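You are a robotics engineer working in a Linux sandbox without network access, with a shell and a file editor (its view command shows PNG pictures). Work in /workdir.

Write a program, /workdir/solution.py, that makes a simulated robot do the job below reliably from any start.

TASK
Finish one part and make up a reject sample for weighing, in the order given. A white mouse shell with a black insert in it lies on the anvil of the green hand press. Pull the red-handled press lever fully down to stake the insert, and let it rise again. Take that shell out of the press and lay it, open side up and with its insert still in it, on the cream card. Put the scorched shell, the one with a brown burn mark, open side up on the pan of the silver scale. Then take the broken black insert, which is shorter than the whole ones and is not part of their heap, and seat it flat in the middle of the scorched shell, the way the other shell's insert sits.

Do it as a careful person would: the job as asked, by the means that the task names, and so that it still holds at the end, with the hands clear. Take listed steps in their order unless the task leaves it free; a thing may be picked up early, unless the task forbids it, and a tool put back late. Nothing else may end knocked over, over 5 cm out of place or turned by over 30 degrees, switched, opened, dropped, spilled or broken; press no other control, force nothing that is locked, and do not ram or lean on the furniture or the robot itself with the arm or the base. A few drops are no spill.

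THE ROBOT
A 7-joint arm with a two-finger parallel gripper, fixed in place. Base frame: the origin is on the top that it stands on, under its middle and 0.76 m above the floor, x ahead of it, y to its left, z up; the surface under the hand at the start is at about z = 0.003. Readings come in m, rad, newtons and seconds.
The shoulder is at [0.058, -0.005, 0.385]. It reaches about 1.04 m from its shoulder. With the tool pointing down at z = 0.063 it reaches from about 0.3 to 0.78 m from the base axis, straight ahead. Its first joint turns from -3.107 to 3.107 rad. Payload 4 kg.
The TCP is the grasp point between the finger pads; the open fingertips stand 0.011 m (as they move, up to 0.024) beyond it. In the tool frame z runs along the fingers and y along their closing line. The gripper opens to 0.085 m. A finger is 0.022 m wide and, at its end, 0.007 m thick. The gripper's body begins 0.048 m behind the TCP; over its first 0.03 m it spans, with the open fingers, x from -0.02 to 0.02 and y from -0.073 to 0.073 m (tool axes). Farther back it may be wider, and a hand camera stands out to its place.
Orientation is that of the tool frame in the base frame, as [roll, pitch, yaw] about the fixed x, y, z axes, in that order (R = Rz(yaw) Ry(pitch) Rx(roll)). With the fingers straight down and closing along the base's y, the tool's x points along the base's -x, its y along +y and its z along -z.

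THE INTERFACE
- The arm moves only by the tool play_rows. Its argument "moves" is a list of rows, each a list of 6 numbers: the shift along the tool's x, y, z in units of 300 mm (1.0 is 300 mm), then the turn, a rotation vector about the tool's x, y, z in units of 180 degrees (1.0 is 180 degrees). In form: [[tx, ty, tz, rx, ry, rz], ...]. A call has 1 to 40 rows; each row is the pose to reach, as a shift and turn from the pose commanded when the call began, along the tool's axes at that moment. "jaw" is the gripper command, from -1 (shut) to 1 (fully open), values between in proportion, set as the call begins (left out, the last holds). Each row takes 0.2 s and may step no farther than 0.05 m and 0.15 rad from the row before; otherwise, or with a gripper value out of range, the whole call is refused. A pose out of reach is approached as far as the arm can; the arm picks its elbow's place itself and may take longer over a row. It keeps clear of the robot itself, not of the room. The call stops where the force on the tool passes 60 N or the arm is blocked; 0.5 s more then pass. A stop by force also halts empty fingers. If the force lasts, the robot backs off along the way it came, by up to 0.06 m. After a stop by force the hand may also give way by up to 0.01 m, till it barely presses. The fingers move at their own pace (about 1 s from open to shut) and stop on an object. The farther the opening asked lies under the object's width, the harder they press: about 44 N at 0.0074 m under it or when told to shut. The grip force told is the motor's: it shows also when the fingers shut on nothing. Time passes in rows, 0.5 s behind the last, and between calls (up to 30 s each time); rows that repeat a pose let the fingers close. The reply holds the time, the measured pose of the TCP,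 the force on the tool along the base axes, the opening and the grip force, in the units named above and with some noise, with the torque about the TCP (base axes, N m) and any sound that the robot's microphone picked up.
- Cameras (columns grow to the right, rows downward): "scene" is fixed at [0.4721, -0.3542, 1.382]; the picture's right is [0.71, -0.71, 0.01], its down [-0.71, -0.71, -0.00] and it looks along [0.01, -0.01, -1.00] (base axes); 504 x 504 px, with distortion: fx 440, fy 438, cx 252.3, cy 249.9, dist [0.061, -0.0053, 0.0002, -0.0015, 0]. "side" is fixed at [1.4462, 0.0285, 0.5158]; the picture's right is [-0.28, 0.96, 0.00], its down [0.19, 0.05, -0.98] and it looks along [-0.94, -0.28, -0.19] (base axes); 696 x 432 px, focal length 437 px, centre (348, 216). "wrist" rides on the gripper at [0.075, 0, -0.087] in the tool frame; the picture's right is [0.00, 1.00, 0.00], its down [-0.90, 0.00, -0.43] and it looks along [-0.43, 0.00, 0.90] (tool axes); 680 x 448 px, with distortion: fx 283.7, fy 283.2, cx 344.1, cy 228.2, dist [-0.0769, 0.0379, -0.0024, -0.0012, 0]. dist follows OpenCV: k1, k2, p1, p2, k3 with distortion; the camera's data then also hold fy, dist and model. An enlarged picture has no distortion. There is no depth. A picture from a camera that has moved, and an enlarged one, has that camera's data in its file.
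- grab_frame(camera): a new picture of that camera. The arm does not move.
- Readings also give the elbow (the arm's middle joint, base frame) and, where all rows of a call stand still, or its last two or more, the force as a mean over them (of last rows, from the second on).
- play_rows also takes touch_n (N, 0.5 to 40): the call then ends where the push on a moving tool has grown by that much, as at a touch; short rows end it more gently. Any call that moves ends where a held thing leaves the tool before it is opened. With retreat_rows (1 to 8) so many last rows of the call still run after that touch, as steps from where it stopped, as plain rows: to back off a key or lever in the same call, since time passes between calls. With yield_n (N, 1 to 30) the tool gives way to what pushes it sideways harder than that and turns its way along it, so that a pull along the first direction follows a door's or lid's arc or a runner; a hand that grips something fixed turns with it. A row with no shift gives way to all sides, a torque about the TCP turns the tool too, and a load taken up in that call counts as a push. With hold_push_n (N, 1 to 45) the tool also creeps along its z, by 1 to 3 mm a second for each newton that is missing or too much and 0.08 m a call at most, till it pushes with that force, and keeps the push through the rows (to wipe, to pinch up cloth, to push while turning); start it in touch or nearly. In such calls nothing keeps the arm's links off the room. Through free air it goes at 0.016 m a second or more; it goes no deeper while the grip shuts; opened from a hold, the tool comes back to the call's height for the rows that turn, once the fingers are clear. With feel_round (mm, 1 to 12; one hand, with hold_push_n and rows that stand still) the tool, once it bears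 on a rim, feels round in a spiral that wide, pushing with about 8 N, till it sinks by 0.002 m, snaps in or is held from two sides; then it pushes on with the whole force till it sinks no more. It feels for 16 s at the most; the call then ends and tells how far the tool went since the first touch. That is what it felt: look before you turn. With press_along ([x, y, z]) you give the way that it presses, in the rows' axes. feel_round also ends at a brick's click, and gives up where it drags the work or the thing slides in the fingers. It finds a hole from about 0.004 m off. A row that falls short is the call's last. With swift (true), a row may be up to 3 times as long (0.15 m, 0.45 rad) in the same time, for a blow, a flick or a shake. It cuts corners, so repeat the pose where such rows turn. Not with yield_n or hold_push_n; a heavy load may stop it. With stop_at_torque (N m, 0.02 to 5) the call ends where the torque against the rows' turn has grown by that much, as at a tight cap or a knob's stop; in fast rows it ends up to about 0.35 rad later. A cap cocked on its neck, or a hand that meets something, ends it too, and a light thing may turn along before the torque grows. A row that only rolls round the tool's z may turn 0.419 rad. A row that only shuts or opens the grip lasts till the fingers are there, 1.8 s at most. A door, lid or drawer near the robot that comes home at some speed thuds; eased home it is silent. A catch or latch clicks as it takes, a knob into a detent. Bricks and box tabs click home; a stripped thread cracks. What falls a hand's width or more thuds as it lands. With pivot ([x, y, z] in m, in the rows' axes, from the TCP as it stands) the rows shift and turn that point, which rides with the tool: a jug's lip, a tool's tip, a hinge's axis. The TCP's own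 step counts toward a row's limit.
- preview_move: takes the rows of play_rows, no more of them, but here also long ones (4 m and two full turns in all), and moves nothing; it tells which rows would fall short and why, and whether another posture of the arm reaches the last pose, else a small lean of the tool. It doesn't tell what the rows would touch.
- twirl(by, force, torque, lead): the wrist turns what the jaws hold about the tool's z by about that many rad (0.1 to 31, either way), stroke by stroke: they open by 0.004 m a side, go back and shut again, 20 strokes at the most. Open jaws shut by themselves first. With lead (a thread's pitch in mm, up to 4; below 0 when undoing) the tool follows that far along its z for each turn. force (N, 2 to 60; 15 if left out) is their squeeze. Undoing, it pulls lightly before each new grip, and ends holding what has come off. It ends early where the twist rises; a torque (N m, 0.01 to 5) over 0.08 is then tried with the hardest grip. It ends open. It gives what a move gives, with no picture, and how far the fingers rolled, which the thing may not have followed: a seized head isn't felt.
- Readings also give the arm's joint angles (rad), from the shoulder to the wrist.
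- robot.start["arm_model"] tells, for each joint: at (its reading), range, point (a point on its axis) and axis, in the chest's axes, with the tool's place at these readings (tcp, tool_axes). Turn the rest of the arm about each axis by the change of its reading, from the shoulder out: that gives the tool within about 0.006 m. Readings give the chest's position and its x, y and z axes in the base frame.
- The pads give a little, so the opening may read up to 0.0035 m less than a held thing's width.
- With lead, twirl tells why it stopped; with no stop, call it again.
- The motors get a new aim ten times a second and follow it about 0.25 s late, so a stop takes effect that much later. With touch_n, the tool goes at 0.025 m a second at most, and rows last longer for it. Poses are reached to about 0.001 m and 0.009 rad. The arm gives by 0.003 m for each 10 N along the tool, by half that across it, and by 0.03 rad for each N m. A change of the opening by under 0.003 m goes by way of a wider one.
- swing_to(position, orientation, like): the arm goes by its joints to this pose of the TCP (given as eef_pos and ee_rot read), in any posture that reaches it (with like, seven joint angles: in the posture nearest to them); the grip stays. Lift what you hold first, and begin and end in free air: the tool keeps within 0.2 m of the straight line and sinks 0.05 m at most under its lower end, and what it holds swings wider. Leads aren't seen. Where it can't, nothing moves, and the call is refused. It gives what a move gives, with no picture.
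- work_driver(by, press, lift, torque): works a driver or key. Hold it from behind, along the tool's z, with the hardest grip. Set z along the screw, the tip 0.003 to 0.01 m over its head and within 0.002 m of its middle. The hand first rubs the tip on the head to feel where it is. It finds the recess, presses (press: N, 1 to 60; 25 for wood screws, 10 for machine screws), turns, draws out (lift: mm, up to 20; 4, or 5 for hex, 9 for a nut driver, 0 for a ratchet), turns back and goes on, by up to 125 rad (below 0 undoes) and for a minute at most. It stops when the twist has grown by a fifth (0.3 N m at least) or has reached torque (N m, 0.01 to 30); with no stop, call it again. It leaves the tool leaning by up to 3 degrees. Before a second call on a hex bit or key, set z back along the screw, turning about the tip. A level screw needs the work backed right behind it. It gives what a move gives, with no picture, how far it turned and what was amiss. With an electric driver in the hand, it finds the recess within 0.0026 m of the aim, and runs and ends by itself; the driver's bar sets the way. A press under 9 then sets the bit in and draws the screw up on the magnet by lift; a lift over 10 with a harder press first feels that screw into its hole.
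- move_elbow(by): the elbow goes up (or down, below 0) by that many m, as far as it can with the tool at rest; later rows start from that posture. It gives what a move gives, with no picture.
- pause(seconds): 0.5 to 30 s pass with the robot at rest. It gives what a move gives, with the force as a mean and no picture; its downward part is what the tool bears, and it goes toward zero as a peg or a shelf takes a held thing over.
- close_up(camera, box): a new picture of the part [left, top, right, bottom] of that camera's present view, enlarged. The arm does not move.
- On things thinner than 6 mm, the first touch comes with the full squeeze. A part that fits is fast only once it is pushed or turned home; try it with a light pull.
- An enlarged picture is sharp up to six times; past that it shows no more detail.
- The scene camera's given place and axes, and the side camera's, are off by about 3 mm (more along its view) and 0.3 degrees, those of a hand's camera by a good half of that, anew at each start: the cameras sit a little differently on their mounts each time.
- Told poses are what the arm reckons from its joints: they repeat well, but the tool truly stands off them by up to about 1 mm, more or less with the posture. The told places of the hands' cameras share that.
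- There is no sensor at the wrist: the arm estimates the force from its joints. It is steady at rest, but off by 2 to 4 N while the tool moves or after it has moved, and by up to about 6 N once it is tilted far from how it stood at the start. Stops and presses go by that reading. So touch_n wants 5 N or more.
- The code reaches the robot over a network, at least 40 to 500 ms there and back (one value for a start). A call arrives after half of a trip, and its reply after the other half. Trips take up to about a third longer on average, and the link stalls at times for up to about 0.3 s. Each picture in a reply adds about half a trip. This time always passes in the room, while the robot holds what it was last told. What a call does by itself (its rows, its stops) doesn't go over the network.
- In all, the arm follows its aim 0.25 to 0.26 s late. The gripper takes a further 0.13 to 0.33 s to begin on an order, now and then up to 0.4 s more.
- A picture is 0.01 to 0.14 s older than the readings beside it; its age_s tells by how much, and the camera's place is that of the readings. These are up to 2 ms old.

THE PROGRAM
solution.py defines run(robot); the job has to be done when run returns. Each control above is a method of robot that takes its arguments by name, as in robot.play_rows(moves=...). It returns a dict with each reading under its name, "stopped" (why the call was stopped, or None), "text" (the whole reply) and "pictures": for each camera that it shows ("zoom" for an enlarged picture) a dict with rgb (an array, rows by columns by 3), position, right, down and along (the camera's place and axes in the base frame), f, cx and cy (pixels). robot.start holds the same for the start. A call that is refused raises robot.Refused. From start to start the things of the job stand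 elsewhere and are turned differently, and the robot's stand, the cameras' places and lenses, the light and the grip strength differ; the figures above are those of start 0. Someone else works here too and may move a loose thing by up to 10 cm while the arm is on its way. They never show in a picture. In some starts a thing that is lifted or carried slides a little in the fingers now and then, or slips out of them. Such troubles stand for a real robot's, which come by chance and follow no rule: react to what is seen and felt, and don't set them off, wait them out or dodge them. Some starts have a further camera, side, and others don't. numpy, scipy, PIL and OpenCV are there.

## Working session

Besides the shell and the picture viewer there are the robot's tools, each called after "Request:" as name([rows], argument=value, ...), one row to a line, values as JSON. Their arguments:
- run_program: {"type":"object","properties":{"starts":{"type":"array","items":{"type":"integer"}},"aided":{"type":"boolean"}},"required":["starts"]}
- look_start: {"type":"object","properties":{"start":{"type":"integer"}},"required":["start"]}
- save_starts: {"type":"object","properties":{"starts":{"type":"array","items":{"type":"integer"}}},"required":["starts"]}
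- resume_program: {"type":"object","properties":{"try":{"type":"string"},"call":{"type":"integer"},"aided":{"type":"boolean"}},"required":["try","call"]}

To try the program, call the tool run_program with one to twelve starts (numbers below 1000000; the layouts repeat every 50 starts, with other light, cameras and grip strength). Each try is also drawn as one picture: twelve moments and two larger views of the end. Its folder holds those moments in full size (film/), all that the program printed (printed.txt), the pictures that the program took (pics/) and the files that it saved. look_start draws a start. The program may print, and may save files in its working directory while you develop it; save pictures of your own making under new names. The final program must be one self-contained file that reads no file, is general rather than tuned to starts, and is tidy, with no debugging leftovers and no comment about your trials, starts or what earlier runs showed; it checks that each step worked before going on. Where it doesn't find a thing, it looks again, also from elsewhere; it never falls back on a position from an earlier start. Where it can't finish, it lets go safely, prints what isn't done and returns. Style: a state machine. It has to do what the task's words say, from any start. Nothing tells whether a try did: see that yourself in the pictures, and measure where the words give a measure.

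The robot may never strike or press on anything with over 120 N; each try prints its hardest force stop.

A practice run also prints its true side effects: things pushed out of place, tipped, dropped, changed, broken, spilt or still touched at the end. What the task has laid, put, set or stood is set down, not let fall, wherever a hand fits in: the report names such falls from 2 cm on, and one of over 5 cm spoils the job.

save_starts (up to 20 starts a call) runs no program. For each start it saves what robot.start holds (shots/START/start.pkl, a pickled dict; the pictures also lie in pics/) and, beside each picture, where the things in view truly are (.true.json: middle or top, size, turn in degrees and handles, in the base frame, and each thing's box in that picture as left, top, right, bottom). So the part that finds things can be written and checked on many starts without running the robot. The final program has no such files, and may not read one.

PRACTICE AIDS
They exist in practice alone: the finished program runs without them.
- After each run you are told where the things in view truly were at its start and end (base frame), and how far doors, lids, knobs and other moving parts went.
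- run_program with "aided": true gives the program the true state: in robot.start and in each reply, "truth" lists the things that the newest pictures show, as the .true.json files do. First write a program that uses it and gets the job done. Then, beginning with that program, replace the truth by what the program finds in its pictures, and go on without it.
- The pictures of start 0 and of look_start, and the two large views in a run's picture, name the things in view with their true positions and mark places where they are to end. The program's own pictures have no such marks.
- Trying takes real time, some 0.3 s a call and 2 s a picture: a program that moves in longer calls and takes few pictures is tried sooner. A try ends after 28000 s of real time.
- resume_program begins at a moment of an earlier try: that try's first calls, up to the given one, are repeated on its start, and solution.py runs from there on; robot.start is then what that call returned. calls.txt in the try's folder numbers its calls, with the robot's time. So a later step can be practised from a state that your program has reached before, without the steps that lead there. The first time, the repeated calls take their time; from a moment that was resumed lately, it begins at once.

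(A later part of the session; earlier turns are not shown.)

View /tmp/a.png

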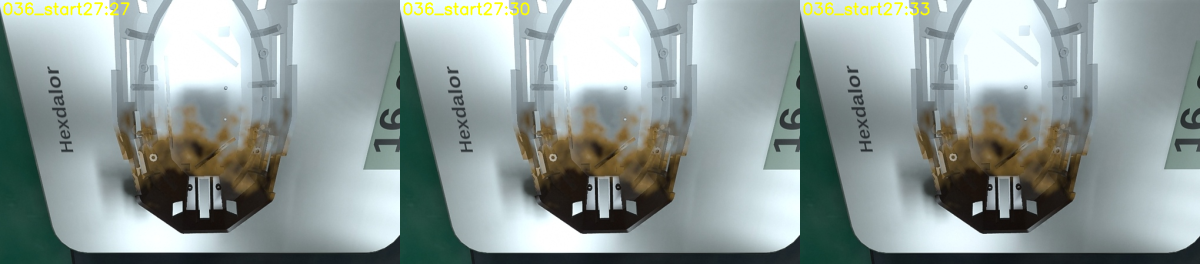

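```bash
cd /workdir && wc -l src/*.py dev/hooks.py && cat src/a_core.py
```

```text
  328 src/a_core.py
  345 src/b_vision.py
  753 src/c_job.py
  131 dev/hooks.py
 1557 total
"""Stakes a mouse shell in the hand press, lays it on the card, and makes up a reject sample on the scale."""
import collections
import itertools
import operator

import cv2
import numpy as np
from scipy import ndimage, optimize
from scipy.spatial.transform import Rotation

UP = np.array([0.0, 0.0, 1.0])
deg = np.radians


class Trouble(Exception):
    """A step went wrong; a fresh look and another try may mend it."""


# ---------------------------------------------------------------- geometry

def unit(v):
    return np.asarray(v, float) / np.linalg.norm(v)


def level(heading):
    return np.array([np.cos(heading), np.sin(heading), 0.0])


def bearing(v):
    return float(np.arctan2(v[1], v[0]))


def wrap(angle):
    return (angle + np.pi) % (2 * np.pi) - np.pi


def turn(rotvec):
    return cv2.Rodrigues(np.asarray(rotvec, float))[0]


def turn_between(R0, R1):
    """The rotation vector, in the axes of R0, that leads from R0 to R1."""
    return Rotation.from_matrix(R0.T @ R1).as_rotvec()


def apart(a, b):
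    """The level distance between two points."""
    return float(np.hypot(a[0] - b[0], a[1] - b[1]))


class Pose:
    """A place and axes; calling it maps points from its own frame to the outer one."""

    def __init__(self, p, R):
        self.p, self.R = np.array(p, float), R

    @classmethod
    def flat(cls, p, yaw):
        return cls(p, turn(UP * yaw))

    @classmethod
    def pointing(cls, p, heading, pitch, roll=0.0):
        """A tool that points along a heading and dips by pitch; without roll its camera is on top."""
        z = np.cos(pitch) * level(heading) - np.sin(pitch) * UP
        x = np.sin(pitch) * level(heading) + np.cos(pitch) * UP
        return cls(p, np.column_stack([x, np.cross(z, x), z]) @ turn(UP * roll))

    @property
    def yaw(self):
        return bearing(self.R[:, 0])

    def __call__(self, points):
        return np.asarray(points, float) @ self.R.T + self.p

    def __matmul__(self, inner):
        return Pose(self(inner.p), self.R @ inner.R)

    def inverse(self):
        return Pose(-self.p @ self.R, self.R.T)

    def shifted(self, v):
        return Pose(self.p + v, self.R)

    def raised(self, height):
        return self.shifted(UP * height)

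    def backed(self, distance):
        return self.shifted(-self.R[:, 2] * distance)

    def blend(self, other, share):
        return Pose(self.p + (other.p - self.p) * share, self.R @ turn(turn_between(self.R, other.R) * share))


def in_steps(start, poses, step, swivel):
    """The way from start through poses, cut into steps of at most that length and turn."""
    way = []
    for pose in poses:
        count = int(max(1, np.ceil(np.linalg.norm(pose.p - start.p) / step),
                        np.ceil(np.linalg.norm(turn_between(start.R, pose.R)) / swivel)))
        way += [start.blend(pose, k / count) for k in range(1, count + 1)]
        start = pose
    return way


def balls(a, b, radius, count):
    """A rod from a to b as rows of (x, y, z, radius)."""
    return np.column_stack([np.linspace(a, b, count), np.full(count, radius)])


# ---------------------------------------------------------------- the arm

SHOULDER = np.array([0.058, -0.005, 0.385])
FULL_OPENING, HALF_FINGER = 0.085, 0.011
CAMERA_AT = np.array([0.075, 0.0, -0.087])
CAMERA_LOOKS = unit([-0.43, 0.0, 0.90])
HAND_BALLS = np.vstack([balls([0, 0, -0.14], [0, 0, -0.09], 0.045, 2), balls([0, -0.05, -0.05], [0, 0.05, -0.05], 0.025, 3),
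                        balls([0, -0.045, 0], [0, 0.045, 0], 0.018, 3), [[0.07, 0, -0.115, 0.035]]])


def tip_reach(opening):
    """How far the fingertips stand beyond the TCP; they swing on links as they shut."""
    return np.sqrt(0.0575 ** 2 - (opening / 2 - 0.0055) ** 2) - 0.033


class Linkage:
    """The arm's kinematics, and the room that its links keep from a list of balls."""

    def __init__(self, start):
        model, chest = start['arm_model'], np.array(start['chest position'])
        self.at = np.array(model['at'])
        self.low, self.high = np.array(model['range']).T
        self.points = np.array(model['point']) + chest
        self.axes = np.array([unit(axis) for axis in model['axis']])
        self.tool = Pose(np.array(model['tcp']) + chest, Rotation.from_matrix(np.array(model['tool_axes']).T).as_matrix())
        self.obstacles = np.array([[0.0, 0.0, -9.0, 0.0]])

    def forward(self, q):
        """The tool's pose, and a point on each joint's axis with that axis."""
        chain, points, axes = Pose(np.zeros(3), np.eye(3)), [], []
        for point, axis, angle in zip(self.points, self.axes, q - self.at):
            points.append(chain(point))
            axes.append(chain.R @ axis)
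            R = turn(axis * angle)
            chain = chain @ Pose(point - R @ point, R)
        return chain @ self.tool, np.array(points), np.array(axes)

    def solve(self, pose, q, rounds=60):
        """Joint angles near q that reach the pose, or None."""
        low, high = self.low + 0.03, self.high - 0.03
        q = np.clip(q, low, high)
        for _ in range(rounds):
            tool, points, axes = self.forward(q)
            miss = np.r_[pose.p - tool.p, 0.3 * cv2.Rodrigues(pose.R @ tool.R.T)[0].ravel()]
            if np.linalg.norm(miss) < 5e-4:
                return q
            J = np.vstack([np.cross(axes, tool.p - points).T, 0.3 * axes.T])
            for _ in range(3):
                dq = J.T @ np.linalg.solve(J @ J.T + 1e-4 * np.eye(6), miss)
                pinned = ((q >= high) & (dq > 0)) | ((q <= low) & (dq < 0))
                if not pinned.any():
                    break
                J[:, pinned] = 0
            q = np.clip(q + dq * min(1.0, 0.4 / max(1e-9, np.abs(dq).max())), low, high)
        return None

    def room(self, q, with_hand):
        """The least gap to the obstacles, and the height of the lowest moving part."""
        tool, points, _ = self.forward(q)
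        body = [balls(points[1], points[3], 0.06, 6)[2:], balls(points[3], points[5], 0.055, 6),
                balls(points[5], points[6], 0.055, 4)]
        if with_hand:
            body.append(np.column_stack([tool(HAND_BALLS[:, :3]), HAND_BALLS[:, 3]]))
        body = np.vstack(body)
        gaps = np.linalg.norm(body[:, None, :3] - self.obstacles[:, :3], axis=2) - body[:, 3:] - self.obstacles[:, 3]
        return gaps.min(), (body[:, 2] - body[:, 3]).min()

    def strain(self, q, way, with_hand):
        """How awkward it is to follow the way from the angles q; infinite where it can't be done."""
        worst = 0.0
        for pose in way:
            before, q = q, self.solve(pose, q, 25)
            if q is None:
                return np.inf
            gap, lowest = self.room(q, False)
            if with_hand:
                gap = self.room(q, True)[0]
            jump = np.abs(q - before).max()
            if gap < 0.012 or lowest < 0.06 or jump > 0.7:
                return np.inf
            spare = np.minimum(q - self.low, self.high - q)
            worst = max(worst, 30 * max(0, 0.06 - gap) + 4 * np.maximum(0, 0.3 - spare).sum() + 3 * max(0, jump - 0.25)
                        + 2 * max(0, 0.35 - abs(q[5])) + 0.5 * q[2] ** 2)
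        return worst

    def postures(self, pose):
        """Elbow-up joint angles that reach the pose."""
        found = []
        wrist = pose.backed(0.31).p - self.points[1]
        for lean, twist, bend in itertools.product((0.0, 0.6, -0.6), (1.2, -1.2), (1.0, -1.0)):
            q = np.array([bearing(wrist) + 0.6 * lean, 0.7, lean, 1.6, twist, bend, 0.0])
            roll = turn_between(self.forward(q)[0].R, pose.R)[2]
            q[6] = -roll
            q = self.solve(pose, q)
            if q is not None and q[1] > -0.3 and abs(q[2]) < 1.3 and all(np.abs(q - k).max() > 0.25 for k in found):
                found.append(q)
        return found

    def swing_is_clear(self, q0, q1):
        rooms = np.array([self.room(q, True) for q in np.linspace(q0, q1, 3 + int(np.abs(q1 - q0).max() / 0.08))])
        return bool(np.all(rooms >= np.minimum([0.04, 0.09], np.minimum(rooms[0], rooms[-1]) - 0.006)))

    def swing_route(self, q0, q1):
        """Postures that lead from q0 to q1 clear of the obstacles and the table, or None."""
        def lifted(q, by):
            return np.clip(q - by * np.array([0, 1, 0, -0.4, 0, 0, 0]), self.low + 0.1, self.high - 0.1)

        routes = [[]] + [[lifted((q0 + q1) / 2, by)] for by in (0.3, 0.6)]
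        routes += [[lifted(q0, a), lifted(q1, b)] for a, b in ((0.3, 0.3), (0.6, 0.3), (0.3, 0.6), (0.7, 0.7), (1.0, 1.0))]
        for route in routes:
            stops = [q0] + route + [q1]
            if all(self.swing_is_clear(a, b) for a, b in zip(stops, stops[1:])):
                return [q for a, b in zip(stops, stops[1:]) for q in self.halved(a, b)]
        return None

    def halved(self, q0, q1):
        """The swing cut into parts over which the tool keeps near its chord."""
        track = np.array([self.forward(q)[0].p for q in np.linspace(q0, q1, 9)])
        stray = np.linalg.norm(track - np.linspace(track[0], track[-1], 9), axis=1).max()
        if stray < 0.12 and track[:, 2].min() > min(track[0, 2], track[-1, 2]) - 0.03:
            return [q1]
        return self.halved(q0, (q0 + q1) / 2) + self.halved((q0 + q1) / 2, q1)


class Arm:
    """Moves the robot and keeps its latest readings."""

    def __init__(self, robot):
        self.robot = robot
        self.linkage = Linkage(robot.start)
        self.now = robot.start
        self.aim = self.pose

    @property
    def pose(self):
        return Pose(self.now['eef_pos'], Rotation.from_euler('xyz', self.now['ee_rot']).as_matrix())

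    @property
    def q(self):
        return np.array(self.now['joint angles'])

    @property
    def opening(self):
        return self.now['opening']

    def move(self, *poses, step=0.04, swivel=0.12, rest=0, opening=None, trust=0.3, **options):
        """Goes through the poses; returns why the arm stopped short, or None."""
        way = in_steps(self.aim, poses, step, swivel) + [poses[-1]] * rest
        if opening is not None:
            options['jaw'] = float(np.clip(2 * opening / FULL_OPENING - 1, -1, 1))
        for first in range(0, len(way), 40):
            part, back = way[first:first + 40], self.aim.inverse()
            rows = [[*(back(pose.p) / 0.3).tolist(), *(turn_between(self.aim.R, pose.R) / np.pi).tolist()] for pose in part]
            self.now = self.robot.play_rows(moves=rows, **options)
            stop = self.now['stopped']
            if stop or 'hold_push_n' in options or np.linalg.norm(self.pose.p - part[-1].p) > 0.006:
                self.aim = self.pose
                if stop and 'left the tool' in stop:
                    raise Trouble('it slipped out of the fingers')
                return stop or 'fell short'
            # Rows count from the commanded pose, round which the readings scatter.
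            self.aim = part[-1].blend(self.pose, trust)
        return None

    def go(self, *poses, **options):
        """A move through free air."""
        stop = self.move(*poses, **options)
        if stop:
            raise Trouble('the arm did not get through: ' + stop)

    def touch(self, pose, step=0.002):
        """Creeps toward the pose; returns whether the hand met something on the way."""
        return self.move(pose, step=step, touch_n=5) is not None

    def come_down_on(self, pose):
        """Reaches the pose closely. The joints stick, but alike on like moves, so a miss is aimed off."""
        for _ in range(4):
            self.go(pose.raised(0.005), pose, step=0.0016, trust=0)
            if apart(self.pose.p, pose.p) < 0.00025:
                return
            self.aim = self.aim.shifted((self.pose.p - pose.p) * [1, 1, 0.5])

    def grip(self, opening):
        self.move(self.aim, rest=3, opening=opening)

    def settle(self):
        self.now = self.robot.pause(seconds=0.5)

    def swing(self, pose, q):
        route = self.linkage.swing_route(self.q, q)
        if route is None:
            raise Trouble('no clear way for the arm')
        for goal, like in zip([self.linkage.forward(k)[0] for k in route[:-1]] + [pose], route):
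            try:
                self.now = self.robot.swing_to(position=goal.p.tolist(), like=like.tolist(),
                                               orientation=Rotation.from_matrix(goal.R).as_euler('xyz').tolist())
            except self.robot.Refused as refusal:
                raise Trouble(f'the swing was refused: {refusal}')
            self.aim = self.pose
            if self.now['stopped']:
                raise Trouble('the swing was stopped: ' + self.now['stopped'])

    def prepare(self, choices, with_hand=True):
        """Of the (cost, poses) choices, takes the easiest and swings to its first pose; returns its poses."""
        best, best_q, least = None, None, np.inf
        for cost, poses in sorted(choices, key=lambda choice: choice[0]):
            if cost >= least:
                break
            way = in_steps(poses[0], poses, 0.05, 0.15)
            for q in self.linkage.postures(poses[0]):
                total = cost + 0.04 * np.abs(q - self.q).sum()
                if total < least:
                    total += self.linkage.strain(q, way, with_hand)
                if total < least and self.linkage.swing_route(self.q, q):
                    best, best_q, least = poses, q, total
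        if best is None:
            raise Trouble('out of reach')
        self.swing(best[0], best_q)
        return best
```

```bash
cd /workdir && cat src/b_vision.py
```

```text
# ---------------------------------------------------------------- pictures

LIGHTNESS, WARMTH, GREENNESS = range(3)


def tones(rgb):
    """Lightness, warmth and greenness, as logarithms, so that the light's strength and tint only add to them."""
    return np.log(np.float32(rgb) + 12) @ np.float32([[1 / 3, 1, -0.5], [1 / 3, 0, 1], [1 / 3, -1, -0.5]])


class View:
    """A picture and the camera that took it."""

    def __init__(self, picture):
        self.colours = tones(picture['rgb'])
        self.size = np.array(self.colours.shape[1::-1])
        self.eye = Pose(picture['position'], np.column_stack([picture[k] for k in ('right', 'down', 'along')]))
        self.focal = np.array([picture['f'], picture.get('fy', picture['f'])])
        self.centre = np.array([picture['cx'], picture['cy']]) - 0.5
        self.lens = np.zeros(5) if picture.get('dist') is None else np.array(picture['dist'])

    def pixels(self, points):
        seen = (np.asarray(points) - self.eye.p) @ self.eye.R
        x, y = np.moveaxis(np.clip(seen[..., :2] / np.maximum(seen[..., 2:], 1e-4), -1.6, 1.6), -1, 0)
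        k1, k2, p1, p2, k3 = self.lens
        r = x * x + y * y
        bulge = 1 + r * (k1 + r * (k2 + r * k3))
        bent = [x * bulge + 2 * p1 * x * y + p2 * (r + 2 * x * x), y * bulge + 2 * p2 * x * y + p1 * (r + 2 * y * y)]
        return np.stack(bent, -1) * self.focal + self.centre

    def shows(self, points):
        pixels = self.pixels(points)
        return np.all((pixels >= 0) & (pixels <= self.size - 1), axis=-1)

    def point_at(self, pixel, height):
        """Where the pixel's ray meets that height."""
        slopes = cv2.undistortPoints(((pixel - self.centre) / self.focal).reshape(1, 1, 2), np.eye(3), self.lens)
        ray = self.eye.R @ np.append(slopes, 1)
        return self.eye.p + ray * (height - self.eye.p[2]) / ray[2]

    def grain(self, point):
        """The size of a pixel at that point."""
        return max(0.02, (point - self.eye.p) @ self.eye.R[:, 2]) / self.focal[0]

    def blurred(self, length, point):
        return cv2.GaussianBlur(self.colours, (0, 0), float(np.clip(length / self.grain(point), 0.4, 30)))

    def read(self, points, image=None):
        """The colours at an array of points."""
        pixels = self.pixels(points).astype(np.float32)
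        found = cv2.remap(self.colours if image is None else image, pixels.reshape(-1, pixels.shape[-2], 2), None,
                          cv2.INTER_LINEAR, borderMode=cv2.BORDER_REPLICATE)
        return found.reshape(*pixels.shape[:-1], -1)

    def plan(self, frame, reach, cell):
        """A square of the frame's x-y plane as a map, and the points of its cells."""
        points = frame(lattice(reach, cell))
        return self.read(points, self.blurred(0.4 * cell, frame.p)), points


def lattice(reach, cell):
    count = int(np.ceil(reach / cell))
    x, y = np.meshgrid(*[np.arange(-count, count + 1) * cell] * 2)
    return np.stack([x, y, 0 * x], -1)


# ---------------------------------------------------------------- what the things look like (corners in mm)

def box(x0, y0, x1, y1, z=0.0, rounding=0.0):
    arcs = [(x1 - rounding, y1 - rounding), (x0 + rounding, y1 - rounding), (x0 + rounding, y0 + rounding),
            (x1 - rounding, y0 + rounding)]
    turns = np.linspace(0, np.pi / 2, 5) if rounding else [0.0]
    return np.array([[x, y, z] + rounding * level(k * np.pi / 2 + a) for k, (x, y) in enumerate(arcs) for a in turns])


def disc(x, y, radius, z=0.0):
    return np.array([[x, y, z] + radius * level(a) for a in np.arange(12) * np.pi / 6])


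def rod(a, b):
    a, b = np.append(a, 3.2), np.append(b, 3.2)
    side = np.cross(UP, unit(b - a)) * 0.9
    return np.array([a - side, b - side, b + side, a + side]), 2


def sheet(corners, z):
    return np.array([[x, y, z] for x, y in corners])


def both_sides(corners):
    """A ring of corners from those on its left half."""
    return np.vstack([corners, np.array(corners)[::-1] * [1, -1, 1]])


def mirrored(parts):
    return [(corners * [-1, 1, 1], depth) for corners, depth in parts]


class Look:
    """How a thing stands out from its ground: the ground's colour, the weight of each tone, and the tones' step inward."""

    def __init__(self, ground, weights=(1, 1, 1), inward=None):
        self.ground, self.weights = ground, np.float32(weights)
        self.inward = None if inward is None else np.float32(inward)


class Shape:
    """A thing's patches of colour, to spot it by, and its outlines, to measure it by."""

    def __init__(self, patches, outlines, look, cell, margin, extent=None, depths=None, ignored=()):
        self.patches = [(corners / 1000, colour) for corners, colour in patches]
        self.look, self.cell, self.margin = look, cell / 1000, margin / 1000
        self.extent = np.vstack(outlines if extent is None else extent) / 1000
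        self.ignored = [corners / 1000 for corners in ignored]
        self.radius = np.linalg.norm(self.extent[:, :2], axis=1).max()
        edges, rings = [], [np.float32(corners[:, :2]) for corners in outlines]
        for corners, ring, depth in zip(outlines, rings, depths or itertools.repeat(0)):
            outward = np.sign(cv2.contourArea(ring, oriented=True))
            for a, b in zip(corners, np.roll(corners, -1, axis=0)):
                normal = outward * unit(np.cross(b - a, UP))
                for point in np.linspace(a, b, 2 * int(np.ceil(np.linalg.norm(b - a) / cell)) + 1)[1::2]:
                    beside = tuple((point + 0.4 * normal)[:2].tolist())
                    if all(cv2.pointPolygonTest(other, beside, False) < 0 for other in rings):
                        edges.append([point / 1000, normal, UP * depth / 1000])
        self.points, self.normals, self.depths = np.swapaxes(edges, 0, 1)
        self.height = (self.points - self.depths / 2)[:, 2].mean()

    def silhouette(self, eye):
        """The edge points as seen from a place in the shape's frame: the near walls end at their foot."""
        near = ((eye - self.points) * self.normals).sum(axis=1) > 0
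        return self.points - self.depths * near[:, None]

    def gap(self, pose, points):
        """How far the points lie outside the outline, if that is convex, seen from above; below zero inside."""
        inner = pose.inverse()(points)[..., None, :]
        return ((inner - self.points) * self.normals).sum(axis=-1).max(axis=-1)

    def outward(self, pose, point):
        """The way from the point that leads straight away from the outline."""
        return pose.R @ self.normals[((pose.inverse()(point) - self.points) * self.normals).sum(axis=-1).argmax()]

    def stamp(self, yaw):
        """The thing drawn from above at that turn, and the part of the drawing that counts."""
        count, fine = int(np.ceil((self.radius + self.margin) / self.cell)), 4

        def cells(corners):
            return np.int32(np.round((corners @ turn(UP * yaw)[:2].T / self.cell + count + 0.5) * fine - 0.5))

        side = 2 * count + 1
        drawing = np.full((side * fine, side * fine, 3), self.look.ground, np.float32)
        for corners, colour in self.patches:
            cv2.fillPoly(drawing, [cells(corners)], colour)
        mask, hull = np.zeros(drawing.shape[:2], np.float32), cv2.convexHull(cells(self.extent))
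        cv2.polylines(cv2.fillPoly(mask, [hull], 1), [hull], True, 1, int(2 * fine * self.margin / self.cell))
        for corners in self.ignored:
            cv2.fillPoly(mask, [cells(corners)], 0)
        drawing, mask = (cv2.resize(a, (side, side), interpolation=cv2.INTER_AREA) for a in (tones(drawing), mask))
        return cv2.GaussianBlur(drawing, (0, 0), 0.5) * self.look.weights, mask / mask.sum()


GREEN, DARK, PALE, BLACK = (45, 105, 80), (35, 42, 48), (200, 203, 208), (22, 22, 24)
BRIGHTER = Look(DARK, inward=(1, 0, 0))

RIM = both_sides([(63, 13, 22), (43, 34, 26), (6.5, 39.5, 28), (-37, 35, 26), (-63, 13, 23)])
BURN = [(sheet([(4, -39), (43, -34), (63, -13), (63, 13), (43, 34), (14, 38), (10, 0)], 0), (165, 120, 65)),
        (sheet([(35, -35), (43, -34), (63, -13), (63, 13), (44, 33), (44, 20), (33, 5), (32, -20)], 0), (55, 38, 32))]
FLOOR_AND_SLOTS = [box(-36, -22, 33, 20), box(33, -4, 57, 4), box(47, -18, 56, -10), box(47, 10, 56, 18)]
SCORCHED = {ground: Shape([(RIM, (180, 182, 186))] + BURN, [RIM], Look(ground), cell=3, margin=8, ignored=FLOOR_AND_SLOTS)
            for ground in (GREEN, PALE, DARK)}
SHELL = SCORCHED[GREEN]
# The burn's warm colour alone: it shows also where the black fingers hide a part of the shell.
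BURN_MARK = Shape([(RIM, PALE)] + BURN, [RIM], Look(PALE, weights=(0, 1, 0)), cell=3, margin=8, ignored=FLOOR_AND_SLOTS)
# The shell without its surroundings, for when it lies across two grounds.
GROUNDLESS = Shape([(RIM, (180, 182, 186))] + BURN, [RIM], Look(PALE, weights=(0.5, 1, 1)), cell=3, margin=1, ignored=FLOOR_AND_SLOTS)
POCKET = Shape([], [both_sides([(35, 8, 0), (18, 18, 0), (-18, 18, 0), (-35, 8, 0)])], Look(PALE), cell=6, margin=0)
FLOOR, LEDGE, RIM_TOP = 0.002, 0.005, 0.026
PINS = np.array([[0.007, 0.0109, 0.007], [-0.007, 0.0109, 0.007]])

# The insert's frame is the shell's when it is seated, raised to the shell's floor.
# Each part is an outline on its top, and its thickness.
SPINE = [(sheet([(-12, 13.8), (12, 13.8), (13.3, 11.7), (6.5, 9.1), (-6.5, 9.1), (-13.3, 11.7)], 4), 4)]
INNER_KEY = [(sheet([(1, -6.2), (10.4, -5.9), (12.4, -13.1), (1, -13.9)], 2.6), 1.6), rod((1.7, 10), (2.3, -7)),
             rod((5.7, 10), (8.7, -7))]
OUTER_KEY = [(sheet([(-27.3, -6.1), (-18.8, -12.8), (-14.1, -6.2), (-22, -0.9)], 2.6), 1.6), rod((-8.6, 10.5), (-15.6, -5.8)),
             rod((-12.4, 11.3), (-23.1, -2.2)), (disc(-17.4, 5.2, 1.7, 3.2), 2)]
COMMON_PARTS = SPINE + INNER_KEY + mirrored(INNER_KEY) + OUTER_KEY
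WHOLE_PARTS = COMMON_PARTS + mirrored(OUTER_KEY)
BROKEN_PARTS = COMMON_PARTS + [rod((12.3, 11.5), (13.9, 7.2))]
# Its gloss mirrors the lamps, and its walls mirror the table: on green only its colourless top is plain.
INSERT_LOOKS = [Look(GREEN, weights=(0.1, 0.5, 1.5), inward=(-0.1, 0.5, -1.5)),
                Look(PALE, weights=(1, 0.3, 0.3), inward=(-1, 0, 0)),
                Look(DARK, weights=(0.5, 1.5, 0.5), inward=(-0.5, 1.5, 0))]


def insert_shapes(parts):
    outlines, extent = [corners for corners, _ in parts], [corners for corners, _ in WHOLE_PARTS]
    return {look.ground: Shape([(corners, BLACK) for corners in outlines], outlines, look, cell=1.3, margin=4, extent=extent,
                               depths=[depth * (look.ground != GREEN) for _, depth in parts]) for look in INSERT_LOOKS}


WHOLE, BROKEN, OVERTURNED = map(insert_shapes, (WHOLE_PARTS, BROKEN_PARTS, mirrored(BROKEN_PARTS)))

CARD_FACE = box(-63.5, -38, 63.5, 38)
CARD = Shape([(CARD_FACE, (235, 235, 225))], [CARD_FACE], BRIGHTER, cell=4, margin=10)
CARD_TOP = 0.004

SCALE_FACE = box(-84, -127, 84, 92, rounding=18)
SCALE = Shape([(SCALE_FACE, PALE), (box(-30, -116, 30, -92), (130, 160, 140)), (disc(56, -103, 9), (55, 55, 55))],
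              [SCALE_FACE], BRIGHTER, cell=5, margin=10)
PAN_TOP, SCALE_BACK = 0.021, 0.092

# The pale strips on the sides of the wide open fingers; their frame is given in the tool's.
STRIPS_AT = Pose([0.011, 0, 0], np.array([[0, 0, 1], [0, -1, 0], [1, 0, 0]]))
STRIP_FACES = [box(-25.5, 44.4, 9, 49.7), box(-25.5, -49.7, 9, -44.4)]
STRIPS = Shape([(face, PALE) for face in STRIP_FACES], STRIP_FACES, BRIGHTER, cell=1.3, margin=2)

# The press's frame lies on the table under the lever's pivot, x along the pivot and y toward the column.
PIVOT = np.array([0.0, 0.0, 0.275])
LEVER_LENGTH, LEVER_LEAN = 0.205, deg(16.3)
HANDLE_AT = PIVOT + LEVER_LENGTH * np.array([0, -np.sin(LEVER_LEAN), np.cos(LEVER_LEAN)])
HANDLE_FACE = box(-28.2, -11, 37.8, 11, rounding=8)
HANDLE = Shape([(HANDLE_FACE, (180, 40, 38))], [HANDLE_FACE], Look(PALE, (0.2, 1, 1), (0, 0.5, -0.5)), cell=2, margin=8)
PRESS_GREEN = (90, 140, 85)
PRESS_MARKS = [(disc(-80, 102.5, 14, 400), PALE), (box(-114, -23, -63, -12, 360, 5), PALE),
               (disc(-80, 102.5, 24, 400), PRESS_GREEN), (box(-92, 22, -62, 55, 320, 10), PRESS_GREEN),
               (np.linspace((0, -12, 316), (0, -43, 422), 8), BLACK)]
ON_ANVIL = Pose.flat([-0.077, -0.035, 0.115], deg(-18.3))


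# ---------------------------------------------------------------- finding and measuring

SLIDING, SHIFTING, FREE = np.array([1, 1, 0, 0, 0, 1]), np.array([1, 1, 1, 0, 0, 0]), np.ones(6)
ALL_ROUND = np.arange(48) * np.pi / 24


def spot(view, shape, near, reach, turns=ALL_ROUND, count=1):
    """The poses in the plane of near, and within reach of it, at which the picture looks most like the shape.

    Returns them as (likeness, pose), the best first.
    """
    lift = near.R[:, 2] * shape.height
    plan, points = view.plan(near.shifted(lift), reach + shape.radius + shape.margin, shape.cell)
    plan = (plan - plan.mean(axis=(0, 1))) * shape.look.weights
    layers, power, likeness = cv2.split(plan), (plan ** 2).sum(axis=2), []
    for yaw in turns:
        drawing, mask = shape.stamp(yaw)
        drawing -= np.tensordot(mask, drawing)
        sums = [cv2.matchTemplate(layer, mask, cv2.TM_CCORR) for layer in layers]
        scatter = cv2.matchTemplate(power, mask, cv2.TM_CCORR) - sum(s * s for s in sums)
        shared = cv2.matchTemplate(plan, drawing * mask[..., None], cv2.TM_CCORR)
        likeness.append(shared / np.sqrt((np.maximum(scatter, 0) + 0.01) * np.tensordot(mask, drawing ** 2).sum()))
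    likeness, edge = np.array(likeness), len(mask) // 2
    points = points[edge:-edge, edge:-edge]
    best = np.where(view.shows(points), likeness.max(axis=0), 0)
    peaks = sorted(map(tuple, np.argwhere(best == ndimage.maximum_filter(best, edge))), key=lambda cell: -best[cell])
    return [(float(best[i, j]), Pose(points[i, j] - lift, near.R @ turn(UP * turns[likeness[:, i, j].argmax()])))
            for i, j in peaks[:count]]


def contrast(view, image, look, points, normals, width):
    """How plainly an edge shows at each of the points, from -1 to 1."""
    step = view.read(points - normals * width, image) - view.read(points + normals * width, image)
    step = np.sqrt(step ** 2 @ np.float32([1, 0.3, 0.3])) if look.inward is None else step @ look.inward
    return step / (np.abs(step) + 0.2) * view.shows(points)


def fit(views, shape, pose, slack, freedom=SLIDING):
    """Moves the shape from a pose that is off by about slack till its edges lie on those in the views.

    Returns the pose and the share of the edges that show there.
    """
    chance = np.random.default_rng(0)
    finest = max(shape.cell / 5, *(view.grain(pose.p) for view in views))
    for width in np.geomspace(max(slack, finest), finest, 5):
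        images = [view.blurred(0.7 * width, pose.p) for view in views]
        for stride in (1.0, 0.8, 0.6, 0.4, 0.25, 0.15):
            steps = chance.normal(size=(60, 6)) * freedom * width * stride
            steps[0] = 0
            steps[:, 3:] *= 1.5 / shape.radius
            shown = []
            for view, image in zip(views, images):
                arms = shape.silhouette(pose.inverse()(view.eye.p))
                points = pose(arms + steps[:, None, :3] + np.cross(steps[:, None, 3:], arms))
                shown.append(contrast(view, image, shape.look, points, shape.normals @ pose.R.T, width))
            shown = np.hstack(shown)
            best = shown.mean(axis=1).argmax()
            pose = pose @ Pose(steps[best, :3], turn(steps[best, 3:]))
    return pose, float((shown[best] > 0.2).mean())


def find_press(view):
    """The press's pose, from its red handle and the parts round it, or None."""
    colours = view.blurred(0, view.eye.p)
    blobs, count = ndimage.label((colours[..., GREENNESS] < -0.36) & (colours[..., WARMTH] > 0.75))
    marks = np.vstack([corners for corners, _ in PRESS_MARKS]) / 1000
    wanted = tones([colour for corners, colour in PRESS_MARKS for _ in corners])
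    wanted -= wanted.mean(axis=0)
    best, likeliest = None, 0.6
    for blob in range(1, count + 1):
        cells = np.argwhere(blobs == blob)[:, ::-1]
        handle = view.point_at(cells.mean(axis=0), HANDLE_AT[2])
        if not (view.shows(handle) and 2e-4 < len(cells) * view.grain(handle) ** 2 < 2.5e-3):
            continue
        poses = [Pose.flat(handle, yaw) @ Pose.flat(-HANDLE_AT, 0) for yaw in deg(np.arange(0, 360, 0.5))]
        seen = view.read(np.array([pose(marks) for pose in poses]), view.blurred(0.002, handle))
        seen -= seen.mean(axis=1, keepdims=True)
        likeness = (seen * wanted).sum(axis=(1, 2)) / np.sqrt(((seen ** 2).sum(axis=(1, 2)) + 0.5) * (wanted ** 2).sum())
        if likeness.max() > likeliest:
            best, likeliest = poses[likeness.argmax()], likeness.max()
    return best


def find_pins(view, shell):
    """The shell's pose by its two pins, each a bright dot in a darker ring when seen from above; or None."""
    radius = np.linalg.norm(lattice(0.0008, 0.0001), axis=2)
    dot, ring = radius < 0.0004, (radius > 0.00055) & (radius < 0.00081)
    found = []
    for pin in PINS:
        plan, points = view.plan(shell @ Pose.flat(pin, 0), 0.004, 0.0001)
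        answer = cv2.filter2D(plan[..., LIGHTNESS], -1, dot / dot.sum() - ring / ring.sum())
        if answer.max() < 0.03:
            return None
        found.append(points.reshape(-1, 3)[answer.argmax()])
    if abs(apart(*found) - apart(*PINS)) > 0.0005:
        return None
    return Pose.flat(np.mean(found, axis=0), bearing(found[0] - found[1])) @ Pose.flat(-PINS.mean(axis=0), 0)


def black_patch(view, near, allowed, ground):
    """The points of the largest black patch among the allowed ones, if it is nearly as large as an insert; or None."""
    cell = 0.0005
    plan, points = view.plan(near, 0.07, cell)
    region = allowed(points)
    plan = plan - np.median(plan[region & (plan[..., LIGHTNESS] > np.median(plan[region][:, LIGHTNESS]))], axis=0)
    lightness, warmth, greenness = np.moveaxis(plan, -1, 0)
    if ground == GREEN:
        black = region & (lightness + greenness < -0.55)
    else:
        black = region & (lightness < -0.6) & (np.abs(warmth) < 0.15) & (greenness < 0.2)
    patches, count = ndimage.label(ndimage.binary_opening(ndimage.binary_closing(ndimage.binary_opening(black), iterations=5), iterations=4))
    patch = max((patches == k for k in range(1, count + 1)), key=np.sum, default=black)
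    DBG('patch', patch.sum() * cell ** 2 * 1e6)
    return points[patch] if patch.sum() * cell ** 2 > 2e-4 else None
```

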